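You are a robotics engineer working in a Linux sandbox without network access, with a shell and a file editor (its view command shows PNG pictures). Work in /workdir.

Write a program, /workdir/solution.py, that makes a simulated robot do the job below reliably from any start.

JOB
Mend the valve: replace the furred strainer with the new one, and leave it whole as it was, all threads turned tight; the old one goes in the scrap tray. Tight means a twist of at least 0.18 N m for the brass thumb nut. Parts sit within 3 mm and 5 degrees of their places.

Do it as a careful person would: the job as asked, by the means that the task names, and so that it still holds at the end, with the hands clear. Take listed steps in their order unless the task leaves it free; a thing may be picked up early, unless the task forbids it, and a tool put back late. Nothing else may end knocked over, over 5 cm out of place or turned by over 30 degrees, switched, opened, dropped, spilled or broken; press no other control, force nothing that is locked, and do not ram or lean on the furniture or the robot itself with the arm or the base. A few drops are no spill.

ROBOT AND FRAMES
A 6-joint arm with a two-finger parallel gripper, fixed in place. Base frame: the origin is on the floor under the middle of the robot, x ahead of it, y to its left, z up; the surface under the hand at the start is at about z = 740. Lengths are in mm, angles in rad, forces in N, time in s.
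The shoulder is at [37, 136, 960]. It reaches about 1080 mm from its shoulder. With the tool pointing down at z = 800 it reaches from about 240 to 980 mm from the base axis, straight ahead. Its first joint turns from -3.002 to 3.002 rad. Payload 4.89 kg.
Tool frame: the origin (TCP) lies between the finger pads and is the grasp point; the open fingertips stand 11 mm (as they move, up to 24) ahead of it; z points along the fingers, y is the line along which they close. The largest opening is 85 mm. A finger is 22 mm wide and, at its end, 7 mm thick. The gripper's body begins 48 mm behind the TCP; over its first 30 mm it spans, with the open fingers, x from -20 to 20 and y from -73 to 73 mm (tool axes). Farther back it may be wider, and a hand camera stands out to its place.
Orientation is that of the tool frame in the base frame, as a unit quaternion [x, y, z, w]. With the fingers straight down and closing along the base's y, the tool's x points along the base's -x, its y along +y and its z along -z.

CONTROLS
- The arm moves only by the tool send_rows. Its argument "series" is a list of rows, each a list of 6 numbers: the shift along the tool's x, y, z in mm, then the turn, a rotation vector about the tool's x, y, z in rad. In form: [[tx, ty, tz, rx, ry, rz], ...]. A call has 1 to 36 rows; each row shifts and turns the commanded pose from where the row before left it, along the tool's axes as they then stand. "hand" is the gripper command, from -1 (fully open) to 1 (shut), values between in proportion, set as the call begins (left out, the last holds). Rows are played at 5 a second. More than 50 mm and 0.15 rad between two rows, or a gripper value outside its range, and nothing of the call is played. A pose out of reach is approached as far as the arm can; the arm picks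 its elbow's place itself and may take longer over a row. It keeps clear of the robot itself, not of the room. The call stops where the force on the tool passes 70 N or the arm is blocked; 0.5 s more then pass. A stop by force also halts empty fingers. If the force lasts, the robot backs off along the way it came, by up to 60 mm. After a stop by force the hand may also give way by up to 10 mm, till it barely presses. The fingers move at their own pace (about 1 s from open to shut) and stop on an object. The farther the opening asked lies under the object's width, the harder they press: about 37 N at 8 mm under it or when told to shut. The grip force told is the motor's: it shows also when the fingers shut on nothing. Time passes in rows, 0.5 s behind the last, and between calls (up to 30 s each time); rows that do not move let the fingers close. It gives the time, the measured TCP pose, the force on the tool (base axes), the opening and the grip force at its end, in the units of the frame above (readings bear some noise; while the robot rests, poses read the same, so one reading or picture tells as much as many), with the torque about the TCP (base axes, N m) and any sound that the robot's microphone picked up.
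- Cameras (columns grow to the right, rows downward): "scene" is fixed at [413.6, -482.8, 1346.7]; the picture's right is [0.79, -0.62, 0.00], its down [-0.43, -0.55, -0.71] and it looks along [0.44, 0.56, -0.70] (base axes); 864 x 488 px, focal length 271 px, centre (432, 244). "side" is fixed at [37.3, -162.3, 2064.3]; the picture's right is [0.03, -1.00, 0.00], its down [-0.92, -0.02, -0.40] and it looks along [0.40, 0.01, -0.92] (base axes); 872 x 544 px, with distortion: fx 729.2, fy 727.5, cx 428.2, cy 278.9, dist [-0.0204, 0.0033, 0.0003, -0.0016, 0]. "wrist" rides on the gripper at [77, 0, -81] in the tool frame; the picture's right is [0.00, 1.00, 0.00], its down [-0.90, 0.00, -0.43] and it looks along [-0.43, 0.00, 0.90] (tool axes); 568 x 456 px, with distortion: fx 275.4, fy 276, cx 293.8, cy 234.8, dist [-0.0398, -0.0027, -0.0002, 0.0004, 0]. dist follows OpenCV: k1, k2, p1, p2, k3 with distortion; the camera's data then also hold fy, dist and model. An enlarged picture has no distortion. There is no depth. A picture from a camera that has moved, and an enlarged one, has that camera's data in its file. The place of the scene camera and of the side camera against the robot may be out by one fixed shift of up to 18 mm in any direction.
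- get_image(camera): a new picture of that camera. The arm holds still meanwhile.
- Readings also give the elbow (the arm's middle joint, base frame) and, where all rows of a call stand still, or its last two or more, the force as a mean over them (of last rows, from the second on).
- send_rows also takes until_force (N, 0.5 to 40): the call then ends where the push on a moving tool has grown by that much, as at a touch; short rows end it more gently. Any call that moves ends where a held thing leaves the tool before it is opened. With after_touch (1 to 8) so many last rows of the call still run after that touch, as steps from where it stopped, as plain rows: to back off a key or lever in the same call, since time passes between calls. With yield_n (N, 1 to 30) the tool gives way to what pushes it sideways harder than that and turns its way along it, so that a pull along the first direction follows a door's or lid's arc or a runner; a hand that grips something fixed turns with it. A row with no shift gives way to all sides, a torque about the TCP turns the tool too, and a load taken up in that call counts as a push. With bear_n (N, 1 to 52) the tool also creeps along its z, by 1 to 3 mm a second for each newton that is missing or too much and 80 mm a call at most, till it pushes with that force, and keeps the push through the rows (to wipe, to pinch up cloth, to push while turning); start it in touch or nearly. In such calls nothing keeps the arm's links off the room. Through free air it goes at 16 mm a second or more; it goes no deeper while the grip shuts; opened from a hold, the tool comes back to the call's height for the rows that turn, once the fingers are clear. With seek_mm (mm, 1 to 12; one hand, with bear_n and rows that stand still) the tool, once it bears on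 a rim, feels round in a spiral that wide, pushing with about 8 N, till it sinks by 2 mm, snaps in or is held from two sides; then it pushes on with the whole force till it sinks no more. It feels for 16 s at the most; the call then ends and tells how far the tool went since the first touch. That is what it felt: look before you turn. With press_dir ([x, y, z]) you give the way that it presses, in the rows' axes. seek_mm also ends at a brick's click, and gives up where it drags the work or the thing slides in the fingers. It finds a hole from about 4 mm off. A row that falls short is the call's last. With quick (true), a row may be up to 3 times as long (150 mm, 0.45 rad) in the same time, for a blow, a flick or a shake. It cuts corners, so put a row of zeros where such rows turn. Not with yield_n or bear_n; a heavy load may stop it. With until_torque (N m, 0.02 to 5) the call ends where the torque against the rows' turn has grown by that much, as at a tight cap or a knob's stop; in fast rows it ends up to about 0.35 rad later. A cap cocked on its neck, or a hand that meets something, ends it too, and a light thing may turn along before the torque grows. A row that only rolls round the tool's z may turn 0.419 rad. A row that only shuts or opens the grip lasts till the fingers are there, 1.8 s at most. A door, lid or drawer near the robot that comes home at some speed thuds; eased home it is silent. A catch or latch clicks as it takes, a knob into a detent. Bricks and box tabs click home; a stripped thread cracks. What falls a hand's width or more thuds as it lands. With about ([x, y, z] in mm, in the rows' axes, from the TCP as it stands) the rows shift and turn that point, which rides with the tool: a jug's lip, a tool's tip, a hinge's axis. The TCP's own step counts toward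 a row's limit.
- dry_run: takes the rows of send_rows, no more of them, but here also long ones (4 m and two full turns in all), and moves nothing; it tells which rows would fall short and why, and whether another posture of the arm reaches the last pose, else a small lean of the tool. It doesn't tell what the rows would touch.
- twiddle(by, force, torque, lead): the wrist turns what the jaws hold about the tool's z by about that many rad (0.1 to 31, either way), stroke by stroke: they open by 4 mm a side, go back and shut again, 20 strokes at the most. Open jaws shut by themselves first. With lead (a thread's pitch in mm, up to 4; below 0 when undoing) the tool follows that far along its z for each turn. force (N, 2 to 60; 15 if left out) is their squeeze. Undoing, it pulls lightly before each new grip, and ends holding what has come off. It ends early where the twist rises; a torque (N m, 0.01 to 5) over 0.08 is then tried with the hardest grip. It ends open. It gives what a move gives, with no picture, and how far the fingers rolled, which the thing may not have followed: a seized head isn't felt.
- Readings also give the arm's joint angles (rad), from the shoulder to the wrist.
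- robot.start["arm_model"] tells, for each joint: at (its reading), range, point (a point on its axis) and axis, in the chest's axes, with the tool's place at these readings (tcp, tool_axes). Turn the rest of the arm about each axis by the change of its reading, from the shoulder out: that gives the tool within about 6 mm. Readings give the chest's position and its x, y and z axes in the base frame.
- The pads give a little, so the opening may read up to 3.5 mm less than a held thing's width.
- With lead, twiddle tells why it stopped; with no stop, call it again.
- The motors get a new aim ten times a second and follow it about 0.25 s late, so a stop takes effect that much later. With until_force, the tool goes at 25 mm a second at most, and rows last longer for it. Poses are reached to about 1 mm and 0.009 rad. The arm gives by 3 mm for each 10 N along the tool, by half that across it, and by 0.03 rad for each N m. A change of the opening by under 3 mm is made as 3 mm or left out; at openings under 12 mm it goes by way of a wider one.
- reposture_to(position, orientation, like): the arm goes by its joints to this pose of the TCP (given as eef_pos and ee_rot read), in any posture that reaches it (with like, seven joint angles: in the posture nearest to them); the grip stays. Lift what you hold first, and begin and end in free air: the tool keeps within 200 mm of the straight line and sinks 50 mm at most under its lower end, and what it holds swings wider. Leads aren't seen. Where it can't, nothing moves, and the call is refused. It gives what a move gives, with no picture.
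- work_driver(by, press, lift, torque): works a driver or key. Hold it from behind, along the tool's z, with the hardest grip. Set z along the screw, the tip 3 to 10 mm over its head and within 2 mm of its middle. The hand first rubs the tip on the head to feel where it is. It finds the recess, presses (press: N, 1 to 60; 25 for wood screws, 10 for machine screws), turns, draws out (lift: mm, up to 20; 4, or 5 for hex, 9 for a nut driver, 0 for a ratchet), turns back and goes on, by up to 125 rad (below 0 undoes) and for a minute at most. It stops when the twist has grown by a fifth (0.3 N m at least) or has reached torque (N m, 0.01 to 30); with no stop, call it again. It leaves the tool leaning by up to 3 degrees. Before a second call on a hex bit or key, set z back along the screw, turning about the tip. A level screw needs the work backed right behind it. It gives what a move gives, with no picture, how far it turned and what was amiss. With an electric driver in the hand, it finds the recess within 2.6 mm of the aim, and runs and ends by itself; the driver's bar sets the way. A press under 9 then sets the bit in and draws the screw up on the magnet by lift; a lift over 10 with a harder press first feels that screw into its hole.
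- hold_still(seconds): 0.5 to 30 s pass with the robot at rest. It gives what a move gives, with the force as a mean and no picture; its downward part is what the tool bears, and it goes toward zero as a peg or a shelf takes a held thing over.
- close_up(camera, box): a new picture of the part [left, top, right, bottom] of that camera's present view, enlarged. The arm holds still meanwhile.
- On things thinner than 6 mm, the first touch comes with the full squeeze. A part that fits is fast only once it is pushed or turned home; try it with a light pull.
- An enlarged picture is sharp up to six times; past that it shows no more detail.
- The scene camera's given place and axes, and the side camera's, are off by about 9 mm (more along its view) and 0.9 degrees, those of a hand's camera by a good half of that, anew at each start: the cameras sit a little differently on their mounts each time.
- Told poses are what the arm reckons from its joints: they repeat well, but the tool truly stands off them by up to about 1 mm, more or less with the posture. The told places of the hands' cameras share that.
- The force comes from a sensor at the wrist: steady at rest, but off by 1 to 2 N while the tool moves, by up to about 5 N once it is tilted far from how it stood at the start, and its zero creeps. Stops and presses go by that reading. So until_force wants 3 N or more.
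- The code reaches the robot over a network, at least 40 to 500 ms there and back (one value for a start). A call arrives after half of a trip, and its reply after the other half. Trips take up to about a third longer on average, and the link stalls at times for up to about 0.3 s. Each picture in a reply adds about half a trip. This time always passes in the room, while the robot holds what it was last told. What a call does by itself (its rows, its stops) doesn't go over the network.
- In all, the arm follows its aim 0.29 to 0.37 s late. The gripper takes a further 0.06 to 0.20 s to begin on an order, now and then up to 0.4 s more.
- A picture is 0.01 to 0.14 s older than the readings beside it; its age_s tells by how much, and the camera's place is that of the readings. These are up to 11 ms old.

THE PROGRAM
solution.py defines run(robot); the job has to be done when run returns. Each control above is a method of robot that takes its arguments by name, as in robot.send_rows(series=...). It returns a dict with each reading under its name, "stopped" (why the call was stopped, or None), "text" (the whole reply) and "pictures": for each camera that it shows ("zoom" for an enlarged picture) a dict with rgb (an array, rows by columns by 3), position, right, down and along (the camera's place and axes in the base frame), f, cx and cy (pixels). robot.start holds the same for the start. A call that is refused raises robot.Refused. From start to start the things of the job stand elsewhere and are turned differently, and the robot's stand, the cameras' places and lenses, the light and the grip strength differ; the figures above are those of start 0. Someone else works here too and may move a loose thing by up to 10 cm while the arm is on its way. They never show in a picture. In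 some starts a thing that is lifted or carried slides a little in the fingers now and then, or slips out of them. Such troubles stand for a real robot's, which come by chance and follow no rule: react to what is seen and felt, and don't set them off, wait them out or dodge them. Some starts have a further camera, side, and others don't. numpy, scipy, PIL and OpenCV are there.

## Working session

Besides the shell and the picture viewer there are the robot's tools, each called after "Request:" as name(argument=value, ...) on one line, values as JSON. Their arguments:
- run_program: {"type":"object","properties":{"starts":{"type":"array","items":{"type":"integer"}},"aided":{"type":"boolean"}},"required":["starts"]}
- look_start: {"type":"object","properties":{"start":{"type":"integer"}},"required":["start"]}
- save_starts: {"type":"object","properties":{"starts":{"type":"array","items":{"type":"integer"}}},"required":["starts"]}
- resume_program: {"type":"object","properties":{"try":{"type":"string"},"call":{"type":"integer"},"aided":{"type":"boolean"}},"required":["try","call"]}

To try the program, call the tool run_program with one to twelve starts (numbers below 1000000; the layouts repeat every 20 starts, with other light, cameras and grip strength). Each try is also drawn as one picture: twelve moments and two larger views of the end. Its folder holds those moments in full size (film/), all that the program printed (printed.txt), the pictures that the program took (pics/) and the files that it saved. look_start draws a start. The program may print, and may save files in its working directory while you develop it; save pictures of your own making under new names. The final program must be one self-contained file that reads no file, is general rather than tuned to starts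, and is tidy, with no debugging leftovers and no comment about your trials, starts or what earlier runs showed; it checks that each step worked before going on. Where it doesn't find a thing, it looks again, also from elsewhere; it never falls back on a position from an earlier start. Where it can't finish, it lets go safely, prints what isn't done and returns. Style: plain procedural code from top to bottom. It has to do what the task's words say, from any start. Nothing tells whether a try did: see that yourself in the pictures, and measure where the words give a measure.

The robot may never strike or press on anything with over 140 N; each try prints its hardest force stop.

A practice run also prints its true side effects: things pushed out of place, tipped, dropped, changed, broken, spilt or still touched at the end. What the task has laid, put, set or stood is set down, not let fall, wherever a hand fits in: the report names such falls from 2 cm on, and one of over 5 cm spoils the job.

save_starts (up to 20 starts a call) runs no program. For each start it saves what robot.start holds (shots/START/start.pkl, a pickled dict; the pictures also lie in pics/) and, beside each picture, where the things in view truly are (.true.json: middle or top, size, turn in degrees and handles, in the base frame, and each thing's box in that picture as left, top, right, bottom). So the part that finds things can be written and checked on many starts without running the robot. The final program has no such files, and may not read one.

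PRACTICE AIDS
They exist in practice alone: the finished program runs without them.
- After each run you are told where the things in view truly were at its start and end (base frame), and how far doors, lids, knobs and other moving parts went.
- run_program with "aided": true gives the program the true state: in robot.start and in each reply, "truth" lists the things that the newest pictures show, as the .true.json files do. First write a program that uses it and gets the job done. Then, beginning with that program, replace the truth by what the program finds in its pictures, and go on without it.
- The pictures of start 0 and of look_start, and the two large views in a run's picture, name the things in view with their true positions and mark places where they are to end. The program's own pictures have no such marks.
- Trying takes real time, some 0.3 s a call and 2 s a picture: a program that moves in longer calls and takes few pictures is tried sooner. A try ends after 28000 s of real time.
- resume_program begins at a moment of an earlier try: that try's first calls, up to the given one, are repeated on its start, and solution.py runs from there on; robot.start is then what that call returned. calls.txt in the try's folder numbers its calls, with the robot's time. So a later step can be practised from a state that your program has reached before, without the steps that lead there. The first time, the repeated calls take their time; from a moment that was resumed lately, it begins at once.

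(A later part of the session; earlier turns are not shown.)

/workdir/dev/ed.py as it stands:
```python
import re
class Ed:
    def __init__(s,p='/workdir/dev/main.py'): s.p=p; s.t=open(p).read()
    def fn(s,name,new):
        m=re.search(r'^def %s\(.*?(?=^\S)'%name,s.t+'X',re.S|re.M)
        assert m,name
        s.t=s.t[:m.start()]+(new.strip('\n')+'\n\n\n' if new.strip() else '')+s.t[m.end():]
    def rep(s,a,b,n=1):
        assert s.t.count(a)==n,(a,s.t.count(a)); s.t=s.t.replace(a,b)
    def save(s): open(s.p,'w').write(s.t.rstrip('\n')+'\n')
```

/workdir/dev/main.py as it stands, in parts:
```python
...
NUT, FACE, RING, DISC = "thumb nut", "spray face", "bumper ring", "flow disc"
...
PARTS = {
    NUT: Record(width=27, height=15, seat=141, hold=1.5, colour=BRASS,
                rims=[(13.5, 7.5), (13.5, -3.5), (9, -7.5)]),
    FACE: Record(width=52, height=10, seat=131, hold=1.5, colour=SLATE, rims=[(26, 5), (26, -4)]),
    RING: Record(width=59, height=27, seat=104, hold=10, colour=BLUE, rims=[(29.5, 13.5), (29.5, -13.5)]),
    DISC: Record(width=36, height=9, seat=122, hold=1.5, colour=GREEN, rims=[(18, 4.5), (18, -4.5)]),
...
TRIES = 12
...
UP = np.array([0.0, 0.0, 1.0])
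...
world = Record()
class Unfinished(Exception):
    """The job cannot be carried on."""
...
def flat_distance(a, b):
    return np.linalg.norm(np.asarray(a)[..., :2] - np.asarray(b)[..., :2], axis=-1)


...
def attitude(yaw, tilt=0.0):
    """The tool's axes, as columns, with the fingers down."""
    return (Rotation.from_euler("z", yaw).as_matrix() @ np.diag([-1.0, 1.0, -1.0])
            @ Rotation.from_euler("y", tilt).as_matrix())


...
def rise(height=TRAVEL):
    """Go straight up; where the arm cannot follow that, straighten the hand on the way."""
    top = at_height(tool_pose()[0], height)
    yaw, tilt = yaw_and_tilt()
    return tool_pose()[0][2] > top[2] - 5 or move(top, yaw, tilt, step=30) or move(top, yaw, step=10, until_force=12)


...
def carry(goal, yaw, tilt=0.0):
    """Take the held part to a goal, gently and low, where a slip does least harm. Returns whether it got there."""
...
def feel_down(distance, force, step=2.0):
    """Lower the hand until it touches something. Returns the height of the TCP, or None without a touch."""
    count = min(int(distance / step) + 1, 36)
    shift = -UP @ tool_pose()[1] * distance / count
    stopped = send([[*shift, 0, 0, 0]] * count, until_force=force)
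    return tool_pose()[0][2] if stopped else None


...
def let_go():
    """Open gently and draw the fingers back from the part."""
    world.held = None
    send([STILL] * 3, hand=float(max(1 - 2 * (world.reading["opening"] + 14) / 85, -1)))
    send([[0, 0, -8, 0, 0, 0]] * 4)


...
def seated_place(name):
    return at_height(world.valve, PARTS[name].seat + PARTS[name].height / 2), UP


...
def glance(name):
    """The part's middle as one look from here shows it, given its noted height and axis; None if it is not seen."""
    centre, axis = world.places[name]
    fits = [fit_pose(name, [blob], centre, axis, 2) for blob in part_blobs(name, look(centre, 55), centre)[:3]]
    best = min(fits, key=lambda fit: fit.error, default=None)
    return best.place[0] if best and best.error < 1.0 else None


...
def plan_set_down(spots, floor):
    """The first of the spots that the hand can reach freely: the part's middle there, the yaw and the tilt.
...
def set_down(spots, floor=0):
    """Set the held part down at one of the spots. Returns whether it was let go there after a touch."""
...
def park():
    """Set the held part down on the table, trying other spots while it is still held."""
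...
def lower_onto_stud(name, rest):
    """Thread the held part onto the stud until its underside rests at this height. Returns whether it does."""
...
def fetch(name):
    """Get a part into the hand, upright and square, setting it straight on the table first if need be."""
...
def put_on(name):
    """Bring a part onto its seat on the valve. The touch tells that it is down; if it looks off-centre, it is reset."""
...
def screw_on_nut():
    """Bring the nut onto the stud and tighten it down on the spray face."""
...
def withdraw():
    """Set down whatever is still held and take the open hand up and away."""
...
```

```bash
cd /workdir && sed -n 820,1220p dev/main.py
```

```text
        search(name)


def lean(name, axis, upward=UP):
    """The angle by which a part's axis leans from a direction. Only the nut has a right way up."""
    cosine = np.clip(axis @ upward, -1, 1)
    return np.arccos(cosine if name == NUT else abs(cosine))


def stands_on_table(name):
    centre, axis = world.places[name]
    return lean(name, axis) < 0.1 and abs(centre[2] - world.table - PARTS[name].height / 2) < 2.5


def is_seated(name):
    centre, axis = world.places[name]
    return lean(name, axis) < 0.1 and np.linalg.norm(centre - seated_place(name)[0]) < 3.5


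def on_stud(name):
    centre = world.places[name][0]
    return flat_distance(centre, world.valve) < 25 and centre[2] > world.table + 100


def in_tray(name):
    centre = world.places[name][0]
    return over_tray(centre) and centre[2] < world.table + TRAY_FLOOR + PARTS[name].width / 2 + 8


# ---------------------------------------------------------------- picking up and setting down

def grip_position(name, centre, axis, axes):
    """The TCP's place for holding a part with the fingertips just short of its lower face."""
    part = PARTS[name]
    forward = axes[:, 2]
    lower = axis * np.sign(axis @ forward)
    slant = lower @ axes[:, 0]
    tips = centre + lower * (part.height / 2 - part.hold) - axes[:, 0] * 11 * np.clip(slant / 0.55, -1, 1)
    too_low = world.table + 1 - (tips[2] - 11 * abs(axes[2, 0]))
    return tips - forward * (fingertip(part.width) + max(too_low, 0) / -forward[2])


def plan_grip(name):
    """The yaw and tilt at which the hand best takes a part: clear of everything, and square to it if possible."""
    centre, axis = world.places[name]
    middle = easy_yaw(centre)
    if on_stud(name) and abs(axis[2]) > 0.995:
        return middle, 0.0
    turns = np.linspace(-MAX_YAW, MAX_YAW, 57)
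    turns = turns[abs(np.cos(turns + middle) * axis[1] - np.sin(turns + middle) * axis[0]) < 0.12]
    points = obstacles(name)
    points = points[flat_distance(points, centre) < 380]
    options = []
    for turn, tilt in product(turns, np.linspace(-MAX_TILT, MAX_TILT, 9)):
        axes = attitude(middle + turn, tilt)
        position = grip_position(name, centre, axis, axes)
        hover = position - HOVER * axes[:, 2]
        gap = min(clearance(points, point, axes, PARTS[name].width + JAW_SLACK)
                  for point in (position, hover, hover + 40 * UP, hover + 80 * UP))
        merit = (4 * min(gap, 5) + 0.25 * min(gap, 25) - 0.8 * abs(turn) - 10 * lean(name, axis, -axes[:, 2])
                 - 20 * abs(axis @ axes[:, 1]))
        options.append((merit, position, middle + turn, tilt, axes[:, 2]))
    failed = []
    for _, position, yaw, tilt, forward in sorted(options, key=lambda option: -option[0]):
        if all(np.linalg.norm(forward - other) > 0.15 for other in failed):
            if reachable(position, yaw, tilt):
                return yaw, tilt
            failed.append(forward)
    raise Unfinished(f"the {name} lies out of reach")


def take_hold(name):
    """Shut the jaws on a part and note how it sits in them. Returns whether they hold it."""
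    if not squeeze(name):
        let_go()
        return False
    position, axes = tool_pose()
    centre, axis = world.places[name]
    axis = axis @ axes if name == NUT or axis @ axes[:, 2] < 0 else -axis @ axes
    world.held = Record(name=name, centre=(centre - position) @ axes * [1, 0, 1], axis=axis)
    return True


def drag_inward(name):
    """Draw a part out of the tray's corner with the shut fingertips on its top, to make room for the jaws."""
    centre, radius = world.places[name][0], PARTS[name].width / 2
    inward = (world.tray.mean(axis=0) - centre) * [1, 1, 0] / flat_distance(world.tray.mean(axis=0), centre)
    rise()
    set_jaws(0)
    above = centre + inward * (radius - 11) + (radius + 10 + fingertip(0)) * UP
    if travel(above, easy_yaw(centre)) and feel_down(radius + 10, 4) is not None:
        send([STILL] * 3 + [[*(1.5 * inward @ tool_pose()[1]), 0, 0, 0]] * 12, bear_n=5)
    rise()


def pick(name, check=True):
    """Take a part from its noted place, after a last close look. Returns whether it is in the hand."""
    centre, axis = world.places[name]
    if flat_distance(world.tray, centre).min() < 70:
        find_tray()
    yaw, tilt = plan_grip(name)
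    axes = attitude(yaw, tilt)
    set_jaws(PARTS[name].width + JAW_SLACK)
    if not travel(grip_position(name, centre, axis, axes) - HOVER * axes[:, 2], yaw, tilt):
        return False
    if check and not on_stud(name):
        seen = glance(name)
        if seen is None or flat_distance(seen, centre) > 4:
            return False
        centre = seen
        world.places[name] = (centre, axis)
    position = grip_position(name, centre, axis, axes)
    move(position - 22 * axes[:, 2], yaw, tilt, step=12)
    if not move(position, yaw, tilt, step=4, until_force=8):
        blocked = np.linalg.norm(tool_pose()[0] - position) > 8
        send([[0, 0, -25 if blocked else -2, 0, 0, 0]])
        if blocked:
            if in_tray(name) and flat_distance(world.tray.mean(axis=0), centre) > 25:
                drag_inward(name)
            return False
    return take_hold(name)


def resting_tilt():
    """The hand's tilt that stands the held part upright or, failing that, lays it on its side or its top.

    Also returns whether the part is then upright."""
    upright = np.arctan2(world.held.axis[0], -world.held.axis[2])
    quarters = max(np.ceil((abs(upright) - MAX_TILT - 0.3) / (np.pi / 2)), 0)
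    return np.clip(upright - np.sign(upright) * quarters * np.pi / 2, -MAX_TILT, MAX_TILT), quarters == 0


def plan_set_down(spots, floor):
    """The first of the spots that the hand can reach freely: the part's middle there, the yaw and the tilt.

    A part that will not stand upright yet needs room to be taken again from the other side."""
    held = world.held
    tilt, upright = resting_tilt()
    points = obstacles(held.name)
    for spot in spots:
        yaws = easy_yaw(spot) + np.array([1.6, -1.6, 0.8, -0.8, 0])
        for yaw in sorted(yaws, key=lambda yaw: abs(yaw - yaw_and_tilt()[0])) if upright else yaws:
            depth = -rim_points(held.name, np.zeros(3), attitude(yaw, tilt) @ held.axis)[:, 2].min()
            centre = at_height(spot, floor + depth)
            poses = [(centre - attitude(yaw, slope) @ held.centre, slope)
                     for slope in ([tilt] if upright else [tilt, -MAX_TILT, MAX_TILT])]
            if all(clearance(points, position + lift * UP, attitude(yaw, slope), PARTS[held.name].width + 14) > MARGIN
                   for position, slope in poses for lift in (0, 50, 100)) \
                    and all(reachable(position, yaw, slope) for position, slope in poses):
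                return centre, yaw, tilt
    raise Unfinished(f"there is no room to set the {held.name} down")


def set_down(spots, floor=0):
    """Set the held part down at one of the spots. Returns whether it was let go there after a touch."""
    held = world.held
    centre, yaw, tilt = plan_set_down(spots, floor)
    position = centre - attitude(yaw, tilt) @ held.centre
    touch = feel_down(28, 4) if carry(position + 14 * UP, yaw, tilt) else None
    if not world.held:
        return False
    if touch is None or touch > position[2] + 9:
        world.blocked.append(centre)
        return False
    world.places[held.name] = (centre, attitude(yaw, tilt) @ held.axis)
    let_go()
    return True


def park():
    """Set the held part down on the table, trying other spots while it is still held."""
    for _ in range(4):
        if world.held and set_down(free_spots(world.held.name)):
            return True
    if world.held:
        raise Unfinished(f"the {world.held.name} could not be set down")
    return False


def lower_onto_stud(name, rest):
    """Thread the held part onto the stud until its underside rests at this height. Returns whether it does."""
    yaw = np.clip(yaw_and_tilt()[0], easy_yaw(world.valve) - 2, easy_yaw(world.valve) + 2)
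    seated = at_height(world.valve, rest + PARTS[name].height / 2) - attitude(yaw) @ world.held.centre
    if name == NUT and np.linalg.norm(tool_pose()[0] - seated) < 2:
        return True  # not lifted, since the thread may hold it already
    above = STUD_TOP + 6 - rest
    if not carry(seated + above * UP, yaw):
        return False
    touch = feel_down(above + 9, 8)
    for _ in range(2):
        if world.held and touch is not None and touch > seated[2] + 2.5:
            send([STILL] * 10, bear_n=12, seek_mm=4)
            touch = tool_pose()[0][2]
    return bool(world.held) and touch is not None and touch <= seated[2] + 2.5


# ---------------------------------------------------------------- the nut

def grip_nut(turned_up, yaw):
    """Take a new hold of the nut, so many rad up from its seat. Returns the twist that the free wrist read."""
    world.held = None
    world.places[NUT] = (seated_place(NUT)[0] + UP * PITCH * np.clip(turned_up, 0, THREAD_TURN) / (2 * np.pi), UP)
    position = grip_position(NUT, *world.places[NUT], attitude(yaw))
    set_jaws(PARTS[NUT].width + JAW_SLACK)
    move(position + 5 * UP, yaw_and_tilt()[0])
    roll = yaw_and_tilt()[0] - yaw
    count = int(abs(roll) / 0.4) + 1
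    send([[0, 0, 0, 0, 0, roll / count]] * count + [STILL])
    zero = world.reading["wrist_torque"][2] / 2
    move(position, yaw, step=3)
    zero += world.reading["wrist_torque"][2] / 2
    if not take_hold(NUT):
        raise Unfinished("the nut could not be gripped on the valve")
    return zero


def turn_nut(angle, rows, **options):
    """Turn the nut, following its thread; a positive angle tightens. Returns how far the hand turned."""
    before = yaw_and_tilt()[0]
    send([[0, 0, PITCH * angle / rows / (2 * np.pi), 0, 0, angle / rows]] * rows, **options)
    return before - yaw_and_tilt()[0]


def nut_is_free():
    """Try the nut with a light pull."""
    start = tool_pose()[0]
    stopped = send([[0, 0, -2, 0, 0, 0]] * 5, until_force=7)
    return not world.held or (not stopped and tool_pose()[0][2] > start[2] + 7)


def unscrew_nut(turned=0.0):
    """Undo the nut stroke by stroke until it comes away in the hand."""
    yaw = easy_yaw(world.valve) - 2
    travel(at_height(world.valve, TRAVEL), yaw)
    for _ in range(20):
        grip_nut(turned, yaw)
        turned -= turn_nut(-4, 12)
        if turned > 0.7 * THREAD_TURN and nut_is_free():
            return
    let_go()
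    raise Unfinished("the nut did not come off")


def start_nut():
    """Set the held nut on the stud and turn it until the thread holds it. Returns the angle turned, or None."""
    for _ in range(2):
        if not world.held or not lower_onto_stud(NUT, PARTS[NUT].seat + PITCH * THREAD_TURN / (2 * np.pi)):
            return None
        move(tool_pose()[0], easy_yaw(world.valve) + 2)
        turned = turn_nut(4, 20, until_torque=0.15)
        if not nut_is_free():
            return turned
    return None


def final_twist(zero):
    """Tighten in small steps, until the aim is felt or the pads slip. Returns the twist that two readings bear out."""
    twists = [0.0, 0.0]
    for _ in range(26):
        turn_nut(0.15, 1)
        twists.append(world.reading["wrist_torque"][2] - zero)
        twist = sorted(twists)[-2]
        if twist >= TIGHT_AIM or (twist >= TIGHT and max(twists[-8:]) < twist):
            break
    return twist


def tighten_nut(turned):
    """Run the started nut down until it bears, then tighten it. Returns the twist reached, in N m."""
    yaw = easy_yaw(world.valve) + 2
    twist, bears = 0.0, False
    for _ in range(18):
        zero = grip_nut(THREAD_TURN - turned, yaw)
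        if bears:
            twist = final_twist(zero)
            bears = twist > 0.1
            if twist >= TIGHT:
                break
        else:
            turned += turn_nut(4, 20, until_torque=0.12)
            bears = bool(world.reading["stopped"])
    let_go()
    return twist


# ---------------------------------------------------------------- the steps of the job

def take_off(name):
    """Bring a part from the valve to stand on the table."""
    for attempt in range(TRIES):
        if not ((world.held or pick(name, check=attempt % 3 < 2)) and park() and stands_on_table(name)):
            locate(name)
        if stands_on_table(name):
            return
    raise Unfinished(f"the {name} could not be taken off")


def scrap(name):
    """Bring a part from the valve into the scrap tray."""
    find_tray()
    for attempt in range(TRIES):
        placed = pick(name, check=attempt % 3 < 2) and set_down([world.tray.mean(axis=0)], TRAY_FLOOR)
        park()
        locate(name)
        find_tray()
        if placed and in_tray(name):
            return
    if not in_tray(name):
        raise Unfinished(f"the {name} could not be put in the tray")


def fetch(name):
    """Get a part into the hand, upright and square, setting it straight on the table first if need be."""
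    for attempt in range(TRIES):
        locate(name)
        if pick(name, check=attempt % 3 < 2):
            square = -world.held.axis[2] > 0.998 and abs(world.held.centre[0]) < 3
            if square and (stands_on_table(name) or on_stud(name)):
                return
            park()
    raise Unfinished(f"the {name} could not be picked up")


def put_on(name):
    """Bring a part onto its seat on the valve. The touch tells that it is down; if it looks off-centre, it is reset."""
    for _ in range(TRIES):
        fetch(name)
        if lower_onto_stud(name, PARTS[name].seat):
            world.places[name] = seated_place(name)
            let_go()
            rise()
            seen = glance(name)
            if seen is None or flat_distance(seen, world.valve) < CENTRED:
                return
        park()
    raise Unfinished(f"the {name} could not be seated")


def screw_on_nut():
    """Bring the nut onto the stud and tighten it down on the spray face."""
    for _ in range(TRIES):
        fetch(NUT)
        turned = start_nut()
        if turned is not None:
            twist = tighten_nut(turned)
            locate(NUT)
            if is_seated(NUT) and twist >= TIGHT:
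                return
            if is_seated(NUT):
                raise Unfinished(f"the nut took a twist of only {twist:.2f} N m")
            unscrew_nut((world.places[NUT][0][2] - seated_place(NUT)[0][2]) * 2 * np.pi / PITCH)
        park()
    raise Unfinished("the nut could not be screwed on")


def take_off_nut():
    unscrew_nut()
    if not world.held:
        locate(NUT)
    take_off(NUT)


def withdraw():
    """Set down whatever is still held and take the open hand up and away."""
    if world.held:
        try:
            park()
        except (Unfinished, world.robot.Refused):
            feel_down(min(tool_pose()[0][2] - world.table, 300), 5, step=9)
            let_go()
    rise(ABOVE_CARD)
    set_jaws(85)


def run(robot):
    vars(world).update(robot=robot, reading=robot.start, table=740.0, valve=None, mount=np.zeros(6), held=None,
                       places={}, card=np.zeros((0, 3)), tray=np.zeros((0, 3)), blocked=[])
    position, axes = tool_pose()
    world.camera = make_view(robot.start["pictures"]["wrist"])
    world.camera.eye, world.camera.axes = (world.camera.eye - position) @ axes, world.camera.axes @ axes

    steps = [("find the valve", find_valve), ("measure the valve", calibrate), ("survey the table", survey),
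             (f"take off the {NUT}", take_off_nut)]
    steps += [(f"take off the {name}", lambda name=name: take_off(name)) for name in (FACE, RING, DISC)]
    steps += [(f"scrap the {OLD}", lambda: scrap(OLD))]
    steps += [(f"put on the {name}", lambda name=name: put_on(name)) for name in (NEW, DISC, RING, FACE)]
    steps += [(f"tighten the {NUT}", screw_on_nut)]
    for index, (_, step) in enumerate(steps):
        try:
            step()
        except (Unfinished, robot.Refused) as reason:
            print(f"Stopped: {reason}. Not done: " + ", ".join(label for label, _ in steps[index:]) + ".")
            break
    else:
        print("The valve is mended and its nut is tight; the furred strainer is in the scrap tray.")
    withdraw()
```

```bash
cd /workdir && cat > /tmp/e1.py <<'EOF'
import sys; sys.path.insert(0,'dev')
from ed import Ed
e=Ed()
e.rep('''world.held = Record(name=name, centre=(centre - position) @ axes * [1, 0, 1], axis=axis)''',
      '''world.held = Record(name=name, centre=(centre - position) @ axes * [1, 0, 1], axis=axis, sag=0.0)''')
e.fn('set_down', '''def set_down(spots, floor=0):
    """Set the held part down at one of the spots. Returns whether it was let go there after a touch.

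    An early touch means that something is in the way; the same one twice, that the part has slid in the jaws."""
    held = world.held
    centre, yaw, tilt = plan_set_down(spots, floor)
    position = centre - attitude(yaw, tilt) @ held.centre
    touch = feel_down(32, 4) if carry(position + 18 * UP, yaw, tilt) else None
    if not world.held:
        return False
    if touch is not None:
        before, held.sag = held.sag, touch - position[2]
        if held.sag < 9 or abs(held.sag - before) < 3:
            world.places[held.name] = (centre, attitude(yaw, tilt) @ held.axis)
            let_go()
            return True
    world.blocked.append(centre)
    return False
''')
e.rep('''CENTRED = 2.0                   # the largest offset from the valve's axis that a part is left with
''','')
e.fn('put_on', '''def put_on(name):
    """Bring a part onto its seat on the valve. The touch tells that it is down; if it looks off-centre, it is reset."""
    allowed = 2 if name == RING else 4  # the stud centres every part but the ring
    for _ in range(TRIES):
        fetch(name)
        if lower_onto_stud(name, PARTS[name].seat):
            world.places[name] = seated_place(name)
            let_go()
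            rise()
            seen = glance(name)
            if seen is None or flat_distance(seen, world.valve) < allowed:
                return
        park()
    raise Unfinished(f"the {name} could not be seated")
''')
e.save()
EOF
python3 /tmp/e1.py && awk 'length>120' dev/main.py; cat dev/tail.py; cat dev/build.sh dev/sum.sh; sh dev/build.sh; wc -l solution.py
```

```text
# ======================================================== development logging
import time as _time, traceback as _tb, pickle as _pk
np.set_printoptions(precision=2, suppress=True, linewidth=200)
_LOG = []; _T = {}; _N = [0]; _SNAP = {}
_TN = {NUT:'brass thumb nut', FACE:'spray face', RING:'blue bumper ring', DISC:'flow disc', OLD:'furred strainer', NEW:'new strainer'}
def _log(*a):
    _LOG.append(f"[{_N[0]} t={world.reading['clock']:.0f}] " + ' '.join(str(x) for x in a))
class _Wrap:
    def __init__(s, r): s.r = r; s.start = r.start; s.Refused = r.Refused
    def __getattr__(s, k):
        f = getattr(s.r, k)
        def g(**kw):
            r = f(**kw); _N[0] += 1
            for o in r.get('truth') or []: _T[o['name']] = o
            st = r.get('stopped')
            if r.get('heard') or (st and 'until_force' not in kw and 'until_torque' not in kw) or (st and 'left the tool' in st):
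                _log('   !!', k, {a: b for a, b in kw.items() if a != 'series'}, st, r.get('heard'), r.get('eef_pos'), r.get('ft_force'), r.get('opening'))
            if 'seek_mm' in kw: _log('   SEEK', st, r['eef_pos'], [l for l in r['text'].split('\n') if 'touch' in l or 'sank' in l])
            return r
        return g
def _tr(name):
    o = _T.get(_TN[name]); return '' if not o else f"truth {o['centre']} tilt {o['tilt']}"
def _spy(fn, after):
    f = globals()[fn]
    def g(*a, **k):
        t = _time.process_time(); r = f(*a, **k); s = after(r, *a, **k)
        if s is not None: _log(fn, *s, f'cpu={_time.process_time()-t:.1f}')
        return r
    globals()[fn] = g
def _snap(r, *a):
    _SNAP[_N[0]] = _pk.dumps({k: v for k, v in vars(world).items() if k not in ('robot', 'reading')}); return a
_spy('valve_candidates', lambda r, *a: [np.round(r)])
_spy('find_valve', lambda r: [world.valve, _tr(NUT)])
_spy('nozzles', lambda r, *a: [len(r.radii), r.centre] if r else ['none'])
_spy('solve_mount', lambda r, *a: [world.mount[:3], np.degrees(world.mount[3:]), world.valve, round(world.table, 2)])
_spy('find_card', lambda r, *a: [len(r), r[0], r[-1]] if len(r) else ['NONE'])
_spy('tray_outline', lambda r, *a: [r.mean(0), _T.get('scrap tray', {}).get('top')] if r is not None else ['NONE'])
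_spy('map_table', lambda r, *a: [len(world.spots)])
_spy('part_candidates', lambda r, n, *a: [n, np.round(r).tolist()])
_spy('fit_part', lambda r, n, *a: ['  ', n, *r.place, round(r.error, 2)])
_spy('fit_pose', lambda r, n, s, c, a, free: ['   hover', n, r.place[0] - c, round(r.error, 2), _tr(n)] if free == 2 else None)
_spy('measure', lambda r, n, near, **k: [n, r, near, _tr(n)])
_spy('plan_grip', lambda r, n: [n, round(r[0] - easy_yaw(world.places[n][0]), 2), round(r[1], 2)])
_spy('pick', lambda r, n, **k: [n, r, world.held and world.held.centre, world.reading['opening'], world.reading['finger_force'], _tr(n)])
_spy('carry', lambda r, *a: [bool(r), world.reading['eef_pos'], round(yaw_and_tilt()[0] - easy_yaw(tool_pose()[0]), 2)])
_spy('feel_down', lambda r, *a, **k: [r, world.reading['ft_force']])
_spy('set_down', lambda r, *a: [r, tool_pose()[0]])
_spy('lower_onto_stud', lambda r, n, rest: [n, r, tool_pose()[0], world.held and round(tool_pose()[0][2] - world.held.centre[2] - PARTS[n].height / 2 - world.table - rest, 1), _tr(n)])
_spy('turn_nut', lambda r, *a, **k: [round(r, 2), world.reading['wrist_torque'], world.reading['ft_force'], world.reading['eef_pos'], bool(world.reading['stopped'])])
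_spy('nut_is_free', lambda r: [r, world.reading['ft_force'], world.reading['eef_pos']])
_spy('tighten_nut', lambda r, *a: [r])
for _f in ('survey', 'take_off', 'scrap', 'put_on', 'screw_on_nut'): _spy(_f, _snap)
_run = run
def run(robot):
    try: _run(_Wrap(robot))
    except BaseException: print(_tb.format_exc()[-900:])
    open('log.txt', 'w').write('\n'.join(_LOG) + '\n'); _pk.dump(_SNAP, open('snap.pkl', 'wb'))
_spy('drag_inward', lambda r, n: ['!!', n, world.reading['eef_pos'], _tr(n)])
_spy('is_seated', lambda r, n: [n, r, world.places[n][0] - seated_place(n)[0], round(lean(n, world.places[n][1]), 2), _tr(n), world.valve[:2]])
_spy('glance', lambda r, n: ['ONVALVE', n, None if r is None else (r - world.valve)[:2], _tr(n), world.valve[:2]] if on_stud(n) else None)
#!/bin/bash
cd /workdir; cat dev/main.py dev/tail.py "$@" > solution.py; python3 -c "import ast;ast.parse(open('/workdir/solution.py').read())"
#!/bin/bash
for d in /workdir/runs/$1_*; do echo "== $(basename $d) $(grep tighten_nut $d/log.txt | awk '{printf "%.2f ", $4}')"; grep -E '!!|SEEK|False' $d/log.txt | grep -v -E "turn_nut|nut_is_free|carry False|set_down False|lower_onto_stud.*False.*None|'hand'.*None thud" | sed -e 's/send_rows {} stopped in//; s/the held thing left the tool; the commanded pose is now the measured one/DROP/; s/cpu=.*//; s/\.0\([],]\)/\1/g' | awk '/measure/{k=$0; sub(/.*truth/,"",k); if(k==last){n++; next}; last=k} {if(n)print "      +" n " more"; n=0; print} END{if(n)print "      +" n " more"}' | cut -c1-150; done
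1281 solution.py
```

Request:
run_program(starts=[294,320,321,322,323,324,325,326,327,328,329,330], aided=true)

```text
start 294: the program ran to its end; ended at 900 s after 414 calls; force stops 0; side effects: none; picture: runs/040_start294/film.png
truly, at the start (base frame, mm): new strainer middle [697.0, 123.0, 749.0], turned -34.0 degrees; blue bumper ring middle [659.0, 10.0, 858.0], turned -90.0 degrees; spray face middle [659.0, 10.0, 876.0], turned -90.0 degrees; brass thumb nut middle [659.0, 10.0, 889.0], turned -90.0 degrees; scrap tray top [733.0, -158.0, 744.0], turned -68.0 degrees
truly, at the end (base frame, mm): new strainer middle [659.0, 11.0, 853.0], turned -35.0 degrees; blue bumper ring middle [659.0, 10.0, 858.0], turned -82.0 degrees; spray face middle [659.0, 10.0, 876.0], turned -95.0 degrees; brass thumb nut middle [659.0, 10.0, 889.0], turned -27.0 degrees; furred strainer middle [736.0, -159.0, 753.0], turned -100.0 degrees; scrap tray top [733.0, -158.0, 744.0], turned -68.0 degrees; scrap tray middle [733.0, -158.0, 752.0], turned -68.0 degrees; leaflet middle [992.0, 23.0, 873.0], turned -97.0 degrees
The valve is mended and its nut is tight; the furred strainer is in the scrap tray.

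start 320: the program ran to its end; ended at 717 s after 394 calls; force stops 0; side effects: none; picture: runs/040_start320/film.png
truly, at the start (base frame, mm): new strainer middle [416.0, 70.0, 749.0], turned 71.0 degrees; blue bumper ring middle [509.0, -90.0, 858.0], turned -90.0 degrees; spray face middle [509.0, -90.0, 876.0], turned -90.0 degrees; brass thumb nut middle [509.0, -90.0, 889.0], turned -90.0 degrees; scrap tray top [488.0, -362.0, 744.0], turned -65.0 degrees; scrap tray middle [488.0, -362.0, 752.0], turned -65.0 degrees; leaflet middle [864.0, -134.0, 873.0], turned -110.0 degrees
truly, at the end (base frame, mm): new strainer middle [509.0, -89.0, 853.0], turned 70.0 degrees; blue bumper ring middle [509.0, -89.0, 858.0], turned -98.0 degrees; spray face middle [510.0, -90.0, 876.0], turned -72.0 degrees; brass thumb nut middle [509.0, -90.0, 889.0], turned -42.0 degrees; furred strainer middle [488.0, -364.0, 753.0], turned -68.0 degrees; scrap tray top [488.0, -362.0, 744.0], turned -65.0 degrees; scrap tray middle [488.0, -362.0, 752.0], turned -65.0 degrees; leaflet middle [864.0, -134.0, 873.0], turned -110.0 degrees
The valve is mended and its nut is tight; the furred strainer is in the scrap tray.

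start 321: the program ran to its end; ended at 733 s after 377 calls; force stops 0; side effects: none; picture: runs/040_start321/film.png
truly, at the start (base frame, mm): new strainer middle [456.0, 163.0, 749.0], turned -52.0 degrees; blue bumper ring middle [559.0, 110.0, 858.0], turned -90.0 degrees; spray face middle [559.0, 110.0, 876.0], turned -90.0 degrees; brass thumb nut middle [559.0, 110.0, 889.0], turned -90.0 degrees; scrap tray top [694.0, -103.0, 744.0], turned -125.0 degrees; scrap tray middle [694.0, -103.0, 752.0], turned -125.0 degrees
truly, at the end (base frame, mm): new strainer middle [559.0, 110.0, 853.0], turned -52.0 degrees; blue bumper ring middle [559.0, 111.0, 858.0], turned -104.0 degrees; spray face middle [559.0, 110.0, 876.0], turned -79.0 degrees; brass thumb nut middle [559.0, 110.0, 889.0], turned -39.0 degrees; furred strainer middle [694.0, -104.0, 753.0], turned -106.0 degrees; scrap tray top [694.0, -103.0, 744.0], turned -125.0 degrees; scrap tray middle [694.0, -103.0, 752.0], turned -125.0 degrees
The valve is mended and its nut is tight; the furred strainer is in the scrap tray.

start 322: the program ran to its end; ended at 763 s after 417 calls; force stops 0; side effects: none; picture: runs/040_start322/film.png
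truly, at the start (base frame, mm): new strainer middle [854.0, 79.0, 749.0], turned -37.0 degrees; blue bumper ring middle [709.0, 60.0, 858.0], turned -90.0 degrees; spray face middle [709.0, 60.0, 876.0], turned -90.0 degrees; brass thumb nut middle [709.0, 60.0, 889.0], turned -90.0 degrees; scrap tray top [617.0, -202.0, 744.0], turned -74.0 degrees
truly, at the end (base frame, mm): new strainer middle [709.0, 59.0, 853.0], turned -38.0 degrees; blue bumper ring middle [709.0, 58.0, 858.0], turned -47.0 degrees; spray face middle [709.0, 60.0, 876.0], turned -101.0 degrees; brass thumb nut middle [709.0, 60.0, 889.0], turned -42.0 degrees; furred strainer middle [619.0, -203.0, 753.0], turned -68.0 degrees; scrap tray top [617.0, -202.0, 744.0], turned -74.0 degrees; leaflet middle [1024.0, 150.0, 873.0], turned -89.0 degrees; scrap tray middle [617.0, -202.0, 752.0], turned -74.0 degrees
The valve is mended and its nut is tight; the furred strainer is in the scrap tray.

start 323: the program ran to its end; ended at 694 s after 379 calls; force stops 0; side effects: none; picture: runs/040_start323/film.png
truly, at the start (base frame, mm): new strainer middle [537.0, -734.0, 749.0], turned 3.0 degrees; blue bumper ring middle [560.0, -659.0, 858.0], turned -180.0 degrees; spray face middle [560.0, -659.0, 876.0], turned -180.0 degrees; brass thumb nut middle [560.0, -659.0, 889.0], turned -180.0 degrees; scrap tray top [258.0, -696.0, 744.0], turned 162.0 degrees
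truly, at the end (base frame, mm): new strainer middle [560.0, -660.0, 853.0], turned 2.0 degrees; blue bumper ring middle [560.0, -660.0, 858.0], turned 179.0 degrees; spray face middle [560.0, -658.0, 876.0], turned 170.0 degrees; brass thumb nut middle [560.0, -659.0, 889.0], turned -140.0 degrees; furred strainer middle [257.0, -698.0, 753.0], turned 159.0 degrees; scrap tray top [258.0, -696.0, 744.0], turned 162.0 degrees; leaflet middle [563.0, -875.0, 873.0], turned 180.0 degrees; scrap tray middle [258.0, -696.0, 752.0], turned 162.0 degrees
The valve is mended and its nut is tight; the furred strainer is in the scrap tray.

start 324: the program ran to its end; ended at 729 s after 408 calls; force stops 0; side effects: none; picture: runs/040_start324/film.png
truly, at the start (base frame, mm): new strainer middle [688.0, 110.0, 749.0], turned -171.0 degrees; blue bumper ring middle [659.0, -40.0, 858.0], turned -90.0 degrees; spray face middle [659.0, -40.0, 876.0], turned -90.0 degrees; brass thumb nut middle [659.0, -40.0, 889.0], turned -90.0 degrees; scrap tray top [685.0, -222.0, 744.0], turned -111.0 degrees
truly, at the end (base frame, mm): new strainer middle [659.0, -40.0, 853.0], turned -170.0 degrees; blue bumper ring middle [659.0, -39.0, 858.0], turned -82.0 degrees; spray face middle [659.0, -39.0, 876.0], turned -112.0 degrees; brass thumb nut middle [659.0, -40.0, 889.0], turned 21.0 degrees; furred strainer middle [687.0, -223.0, 753.0], turned -103.0 degrees; scrap tray top [685.0, -222.0, 744.0], turned -111.0 degrees; scrap tray middle [685.0, -222.0, 752.0], turned -111.0 degrees; leaflet middle [914.0, -171.0, 873.0], turned -101.0 degrees
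The valve is mended and its nut is tight; the furred strainer is in the scrap tray.

start 325: the program ran to its end; ended at 671 s after 383 calls; force stops 0; side effects: none; picture: runs/040_start325/film.png
truly, at the start (base frame, mm): new strainer middle [568.0, 179.0, 749.0], turned 135.0 degrees; blue bumper ring middle [659.0, 10.0, 858.0], turned -90.0 degrees; spray face middle [659.0, 10.0, 876.0], turned -90.0 degrees; brass thumb nut middle [659.0, 10.0, 889.0], turned -90.0 degrees; scrap tray top [667.0, -193.0, 744.0], turned -61.0 degrees; scrap tray middle [667.0, -193.0, 752.0], turned -61.0 degrees
truly, at the end (base frame, mm): new strainer middle [659.0, 10.0, 853.0], turned 135.0 degrees; blue bumper ring middle [659.0, 10.0, 858.0], turned -82.0 degrees; spray face middle [659.0, 10.0, 876.0], turned -96.0 degrees; brass thumb nut middle [659.0, 10.0, 889.0], turned -35.0 degrees; furred strainer middle [668.0, -195.0, 753.0], turned -106.0 degrees; scrap tray top [667.0, -193.0, 744.0], turned -61.0 degrees; scrap tray middle [667.0, -193.0, 752.0], turned -61.0 degrees; leaflet middle [953.0, 118.0, 873.0], turned -102.0 degrees
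The valve is mended and its nut is tight; the furred strainer is in the scrap tray.

start 326: the program ran to its end; ended at 688 s after 378 calls; force stops 0; side effects: none; picture: runs/040_start326/film.png
truly, at the start (base frame, mm): new strainer middle [627.0, -135.0, 749.0], turned 71.0 degrees; blue bumper ring middle [509.0, 10.0, 858.0], turned -90.0 degrees; spray face middle [509.0, 10.0, 876.0], turned -90.0 degrees; brass thumb nut middle [509.0, 10.0, 889.0], turned -90.0 degrees; scrap tray top [476.0, -264.0, 744.0], turned -103.0 degrees
truly, at the end (base frame, mm): new strainer middle [509.0, 10.0, 853.0], turned 72.0 degrees; blue bumper ring middle [509.0, 12.0, 858.0], turned -107.0 degrees; spray face middle [509.0, 10.0, 876.0], turned -76.0 degrees; brass thumb nut middle [509.0, 10.0, 889.0], turned -30.0 degrees; furred strainer middle [476.0, -265.0, 753.0], turned -73.0 degrees; scrap tray top [476.0, -264.0, 744.0], turned -103.0 degrees; leaflet middle [824.0, 11.0, 873.0], turned -98.0 degrees; scrap tray middle [476.0, -264.0, 752.0], turned -103.0 degrees
The valve is mended and its nut is tight; the furred strainer is in the scrap tray.

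start 327: the program ran to its end; ended at 667 s after 374 calls; force stops 0; side effects: none; picture: runs/040_start327/film.png
truly, at the start (base frame, mm): new strainer middle [524.0, 68.0, 749.0], turned -110.0 degrees; blue bumper ring middle [509.0, -40.0, 858.0], turned -90.0 degrees; spray face middle [509.0, -40.0, 876.0], turned -90.0 degrees; brass thumb nut middle [509.0, -40.0, 889.0], turned -90.0 degrees; scrap tray top [505.0, -242.0, 744.0], turned -105.0 degrees; blue wash jet middle [504.0, -655.0, 757.0], turned -90.0 degrees; blue wash jet middle [554.0, -655.0, 757.0], turned -90.0 degrees; orange wash jet middle [504.0, -705.0, 757.0], turned -90.0 degrees; black end plug middle [554.0, -705.0, 756.0], turned -90.0 degrees; orange wash jet middle [604.0, -655.0, 757.0], turned -90.0 degrees; jet board middle [579.0, -680.0, 747.0], turned -90.0 degrees; scrap tray middle [505.0, -242.0, 752.0], turned -105.0 degrees; blue wash jet middle [604.0, -705.0, 757.0], turned -90.0 degrees; black end plug middle [654.0, -655.0, 756.0], turned -90.0 degrees
truly, at the end (base frame, mm): new strainer middle [510.0, -40.0, 853.0], turned -109.0 degrees; blue bumper ring middle [511.0, -41.0, 858.0], turned -109.0 degrees; spray face middle [509.0, -40.0, 876.0], turned -95.0 degrees; brass thumb nut middle [509.0, -40.0, 889.0], turned 14.0 degrees; furred strainer middle [508.0, -244.0, 753.0], turned -110.0 degrees; scrap tray top [505.0, -242.0, 744.0], turned -105.0 degrees; scrap tray middle [505.0, -242.0, 752.0], turned -105.0 degrees; leaflet middle [832.0, 0.0, 873.0], turned -79.0 degrees
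The valve is mended and its nut is tight; the furred strainer is in the scrap tray.

start 328: the program ran to its end; ended at 774 s after 377 calls; force stops 0; side effects: none; picture: runs/040_start328/film.png
truly, at the start (base frame, mm): new strainer middle [692.0, 236.0, 749.0], turned 90.0 degrees; blue bumper ring middle [659.0, 110.0, 858.0], turned -90.0 degrees; spray face middle [659.0, 110.0, 876.0], turned -90.0 degrees; brass thumb nut middle [659.0, 110.0, 889.0], turned -90.0 degrees; scrap tray top [789.0, -116.0, 744.0], turned -90.0 degrees
truly, at the end (base frame, mm): new strainer middle [660.0, 110.0, 853.0], turned 90.0 degrees; blue bumper ring middle [660.0, 111.0, 858.0], turned -96.0 degrees; spray face middle [659.0, 110.0, 876.0], turned -76.0 degrees; brass thumb nut middle [659.0, 110.0, 889.0], turned -59.0 degrees; furred strainer middle [791.0, -116.0, 753.0], turned -105.0 degrees; scrap tray top [789.0, -116.0, 744.0], turned -90.0 degrees; leaflet middle [929.0, 218.0, 873.0], turned -83.0 degrees; scrap tray middle [789.0, -116.0, 752.0], turned -90.0 degrees
The valve is mended and its nut is tight; the furred strainer is in the scrap tray.

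start 329: the program ran to its end; ended at 805 s after 386 calls; force stops 0; side effects: none; picture: runs/040_start329/film.png
truly, at the start (base frame, mm): new strainer middle [720.0, 183.0, 749.0], turned 12.0 degrees; blue bumper ring middle [709.0, 60.0, 858.0], turned -90.0 degrees; spray face middle [709.0, 60.0, 876.0], turned -90.0 degrees; brass thumb nut middle [709.0, 60.0, 889.0], turned -90.0 degrees; scrap tray top [741.0, -207.0, 744.0], turned -79.0 degrees
truly, at the end (base frame, mm): new strainer middle [709.0, 60.0, 853.0], turned 13.0 degrees; blue bumper ring middle [710.0, 60.0, 858.0], turned -92.0 degrees; spray face middle [709.0, 60.0, 876.0], turned -80.0 degrees; brass thumb nut middle [709.0, 60.0, 888.0], turned -71.0 degrees; furred strainer middle [743.0, -209.0, 753.0], turned -109.0 degrees; scrap tray top [741.0, -207.0, 744.0], turned -79.0 degrees; leaflet middle [920.0, 103.0, 873.0], turned -85.0 degrees; scrap tray middle [741.0, -207.0, 752.0], turned -79.0 degrees
The valve is mended and its nut is tight; the furred strainer is in the scrap tray.

start 330: the program ran to its end; ended at 821 s after 394 calls; force stops 0; side effects: none; picture: runs/040_start330/film.png
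truly, at the start (base frame, mm): new strainer middle [699.0, -24.0, 749.0], turned 47.0 degrees; blue bumper ring middle [559.0, 10.0, 858.0], turned -90.0 degrees; spray face middle [559.0, 10.0, 876.0], turned -90.0 degrees; brass thumb nut middle [559.0, 10.0, 889.0], turned -90.0 degrees; scrap tray top [639.0, -162.0, 744.0], turned -80.0 degrees; scrap tray middle [639.0, -162.0, 752.0], turned -80.0 degrees; leaflet middle [887.0, -67.0, 873.0], turned -102.0 degrees
truly, at the end (base frame, mm): new strainer middle [560.0, 10.0, 853.0], turned 53.0 degrees; blue bumper ring middle [560.0, 10.0, 858.0], turned -113.0 degrees; spray face middle [559.0, 10.0, 876.0], turned -81.0 degrees; brass thumb nut middle [559.0, 10.0, 889.0], turned -30.0 degrees; furred strainer middle [640.0, -164.0, 753.0], turned -103.0 degrees; scrap tray top [639.0, -162.0, 744.0], turned -80.0 degrees; scrap tray middle [639.0, -162.0, 752.0], turned -80.0 degrees; leaflet middle [887.0, -67.0, 873.0], turned -102.0 degrees
The valve is mended and its nut is tight; the furred strainer is in the scrap tray.
```

```bash
cd /workdir && bash dev/sum.sh 040 | head -80; grep -E "set_down|feel_down|lower_onto" runs/040_start294/log.txt | cut -c1-170; grep -h ONVALVE runs/040_*/log.txt | grep None | wc -l
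```

```text
== 040_start294 0.30 
[217 t=465] pick flow disc False None 48.3 0.2 truth [568, -33, 744] tilt 0 
== 040_start320 0.30 
[217 t=387] pick flow disc False None 48.4 0.1 truth [523, -215, 744] tilt 0 
== 040_start321 0.34 
== 040_start322 0.30 
[144 t=254]    !!  row 6: DROP thud [663.6, 112.5, 904.2] [0.6, -0.2, -0.1] 48.8
[150 t=264] measure bumper ring False [663.6  112.5  749.74] truth [463, 322, 770] tilt 90 
      +1 more
[166 t=292] pick bumper ring False None 70.9 0.1 truth [463, 322, 770] tilt 90 
== 040_start323 0.32 
== 040_start324 0.28 
[259 t=448] pick spray face False None 64.4 0.0 truth [561, -54, 745] tilt 0 
== 040_start325 0.32 
== 040_start326 0.28 
== 040_start327 0.29 
== 040_start328 0.28 
== 040_start329 0.33 
[288 t=598]    !! send_rows {'bear_n': 12, 'seek_mm': 4} stopped in row 9: it sank and bears again, or is held from two sides; the commanded pose is n
[288 t=598]    SEEK stopped in row 9: it sank and bears again, or is held from two sides; the commanded pose is now the measured one [710, 59.6, 912.7
== 040_start330 0.31 
[238 t=489] pick bumper ring False None 71.3 0.0 truth [426, -76, 754] tilt 0 
[19 t=42] feel_down 919.6 [-0.7, 0.0, 0.4] cpu=0.0
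[117 t=247] feel_down 764.5 [0.6, -0.1, 0.3] cpu=0.0
[119 t=251] set_down True [580.3 169.9 796.2] cpu=0.0
[131 t=279] feel_down 761.4 [0.8, 0.1, 0.3] cpu=0.0
[133 t=283] set_down True [507.5  15.3 793.3] cpu=0.0
[145 t=310] feel_down 769.4 [0.9, -0.2, 0.5] cpu=0.0
[147 t=314] set_down True [807.7  74.9 801.7] cpu=0.0
[159 t=340] feel_down 764.2 [0.9, -0.4, 0.5] cpu=0.0
[161 t=344] set_down True [ 544.3 -129.6  795.9] cpu=0.0
[175 t=374] feel_down 771.5 [1.0, -0.2, 0.7] cpu=0.0
[177 t=378] set_down True [ 736.8 -159.3  803.4] cpu=0.0
[203 t=439] feel_down 869.9 [0.9, -0.4, 1.1] cpu=0.0
[203 t=439] lower_onto_stud new strainer True [658.   10.6 869.9] -0.8 truth [659.0, 11.0, 853.0] tilt 0 cpu=0.0
[240 t=509] feel_down 765.2 [1.3, -0.6, 0.7] cpu=0.0
[242 t=513] set_down True [ 537.2 -125.8  796.4] cpu=0.0
[259 t=554] feel_down 885.3 [1.3, -0.5, 1.2] cpu=0.0
[259 t=554] lower_onto_stud flow disc True [659.6   9.5 885.3] -0.7 truth [659.0, 10.0, 867.0] tilt 0 cpu=0.0
[280 t=602] feel_down 871.5 [0.5, -0.1, 0.6] cpu=0.0
[280 t=602] lower_onto_stud bumper ring True [659.3  10.5 871.5] -0.6 truth [659.0, 10.0, 858.0] tilt 0 cpu=0.0
[301 t=647] feel_down 892.5 [0.8, -0.7, 0.8] cpu=0.0
[301 t=647] lower_onto_stud spray face True [660.   10.2 892.5] -0.0 truth [659.0, 10.0, 876.0] tilt 0 cpu=0.0
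[322 t=690] feel_down 911.3 [1.1, -0.8, 0.6] cpu=0.0
[322 t=690] lower_onto_stud thumb nut True [659.6  10.6 911.3] -0.9 truth [659.0, 10.0, 895.0] tilt 0 cpu=0.0
4
```

```bash
cd /workdir && cat dev/mkres.py; cat dev/b4.py; tail -32 runs/039_start294/log.txt | cut -c1-190; grep -h ONVALVE runs/040_*/log.txt | grep None | cut -c1-150
```

```text
import sys,pickle,base64,zlib
# mkres.py run key bodyfile : solution.py that restores the snapshot and runs body(robot)
run,key,body=sys.argv[1:4]
S=pickle.load(open(f'/workdir/runs/{run}/snap.pkl','rb')); k=max(x for x in S if x<=int(key)); print('snapshots',sorted(S),'using',k)
w=pickle.loads(S[k]); c=w['camera']; c.hsv=None; c.grey=(c.grey*0).astype('uint8')
blob=base64.b64encode(zlib.compress(pickle.dumps(w))).decode()
open('/workdir/solution.py','w').write(open('/workdir/dev/main.py').read()+open('/workdir/dev/tail.py').read()+open(body).read()+f'''
def _run(robot):
    import base64,zlib
    vars(world).update(_pk.loads(zlib.decompress(base64.b64decode("{blob}"))),robot=robot,reading=robot.start)
    body(robot)
''')
def body(robot):
    world.held=None; world.places[RING]=(at_height([572,-712],10),UP)
    locate(RING); fetch(RING); park(); locate(RING)
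[243 t=522] pick bumper ring True [ 0.15 -0.   15.42] 57.3 32.6 truth [807.0, 74.0, 754.0] tilt 0 cpu=0.6
[245 t=529] carry True [659.4, 10.4, 926.8] 0.12 cpu=0.0
[246 t=535] feel_down 878.5 [1.3, -0.6, 0.5] cpu=0.0
[247 t=535]    SEEK None [659.8, 12.4, 878.6] ['the tool went since the first touch: [0.1, 1.8, 0.0]']
[248 t=553]    !! send_rows {'bear_n': 12, 'seek_mm': 4} stopped in row 10: it sank and bears again, or is held from two sides; the commanded pose is now the measured one None [657.0, 9.1, 8
[248 t=553]    SEEK stopped in row 10: it sank and bears again, or is held from two sides; the commanded pose is now the measured one [657.0, 9.1, 878.4] ['the tool went since the first touc
[248 t=560] lower_onto_stud bumper ring False [657.    9.1 878.4] 6.3 truth [657.0, 9.0, 858.0] tilt 0 cpu=0.0
[251 t=568] carry True [795.5, 74.6, 782.0] 0.0 cpu=0.0
[252 t=570] feel_down 778.1 [0.9, -0.6, 0.6] cpu=0.0
[252 t=570] set_down False [795.9  74.4 778.1] cpu=0.0
[255 t=580] carry True [543.4, -130.3, 780.9] 0.8 cpu=0.0
[256 t=582] feel_down 778.3 [0.9, -0.7, 0.4] cpu=0.0
[256 t=582] set_down False [ 544.  -130.4  778.3] cpu=0.0
[259 t=592] carry True [675.1, 254.8, 782.4] 0.0 cpu=0.0
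[260 t=594] feel_down 778.2 [1.0, -0.8, 0.3] cpu=0.0
[260 t=594] set_down False [675.6 254.8 778.2] cpu=0.0
[264 t=607] carry True [589.7, -250.1, 781.9] 0.8 cpu=0.0
[265 t=609] feel_down 778.4 [1.1, -0.3, 0.2] cpu=0.0
[265 t=609] set_down False [ 589.8 -250.2  778.4] cpu=0.1
[269 t=622] carry True [783.2, 195.6, 783.6] 0.0 cpu=0.0
[270 t=624] feel_down 778.5 [1.2, -0.7, 0.4] cpu=0.0
[270 t=624] set_down False [783.6 195.5 778.5] cpu=0.0
[273 t=631] carry True [806.8, -33.9, 783.5] 0.0 cpu=0.0
[274 t=633] feel_down 778.2 [0.8, -0.7, 0.2] cpu=0.0
[274 t=633] set_down False [807.1 -34.  778.2] cpu=0.0
[277 t=643] carry True [507.7, 111.2, 780.7] -0.0 cpu=0.0
[278 t=645] feel_down 778.4 [1.0, -0.8, 0.5] cpu=0.0
[278 t=645] set_down False [508.3 111.2 778.4] cpu=0.0
[281 t=651] carry True [554.8, 290.8, 782.8] 0.0 cpu=0.0
[282 t=653] feel_down 778.3 [1.0, -0.9, 0.4] cpu=0.0
[282 t=653] set_down False [555.2 290.5 778.3] cpu=0.0
[283 t=655] feel_down 778.3 [0.9, -0.3, 0.7] cpu=0.0
[207 t=444] glance ONVALVE new strainer None truth [659.0, 11.0, 853.0] tilt 0 [659.32  10.49] cpu=0.0
[246 t=444] glance ONVALVE new strainer None truth [709.0, 60.0, 853.0] tilt 0 [709.02  59.33] cpu=0.0
[207 t=357] glance ONVALVE new strainer None truth [659.0, -40.0, 853.0] tilt 0 [659.57 -39.48] cpu=0.0
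[206 t=370] glance ONVALVE new strainer None truth [509.0, 10.0, 853.0] tilt 0 [509.82  10.27] cpu=0.0
```

```bash
cd /workdir && cat > dev/b5.py <<'EOF'
def body(robot):
    world.held=Record(name=RING, centre=np.array([0.15,0,15.42]), axis=np.array([0,0,-1.0]), sag=0.0)
    park()
    put_on(RING); put_on(FACE); screw_on_nut(); withdraw()
EOF
python3 dev/mkres.py 039_start294 248 dev/b5.py
```

```text
snapshots [38, 121, 134, 148, 162, 187, 208, 229] using 229
```

Request:
resume_program(try="039_start294", call=248, aided=true)

```text
start 294: the program ran to its end; ended at 923 s after 161 calls; force stops 0; side effects: none; picture: runs/041_start294/film.png
truly, at the start (base frame, mm): new strainer middle [697.0, 123.0, 749.0], turned -34.0 degrees; blue bumper ring middle [659.0, 10.0, 858.0], turned -90.0 degrees; spray face middle [659.0, 10.0, 876.0], turned -90.0 degrees; brass thumb nut middle [659.0, 10.0, 889.0], turned -90.0 degrees; scrap tray top [733.0, -158.0, 744.0], turned -68.0 degrees
truly, at the end (base frame, mm): new strainer middle [659.0, 10.0, 853.0], turned -19.0 degrees; blue bumper ring middle [660.0, 9.0, 858.0], turned -60.0 degrees; spray face middle [659.0, 11.0, 876.0], turned -94.0 degrees; brass thumb nut middle [659.0, 10.0, 889.0], turned -48.0 degrees; furred strainer middle [734.0, -159.0, 753.0], turned -101.0 degrees; scrap tray top [733.0, -158.0, 744.0], turned -68.0 degrees; scrap tray middle [733.0, -158.0, 752.0], turned -68.0 degrees; leaflet middle [992.0, 23.0, 873.0], turned -97.0 degrees
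```

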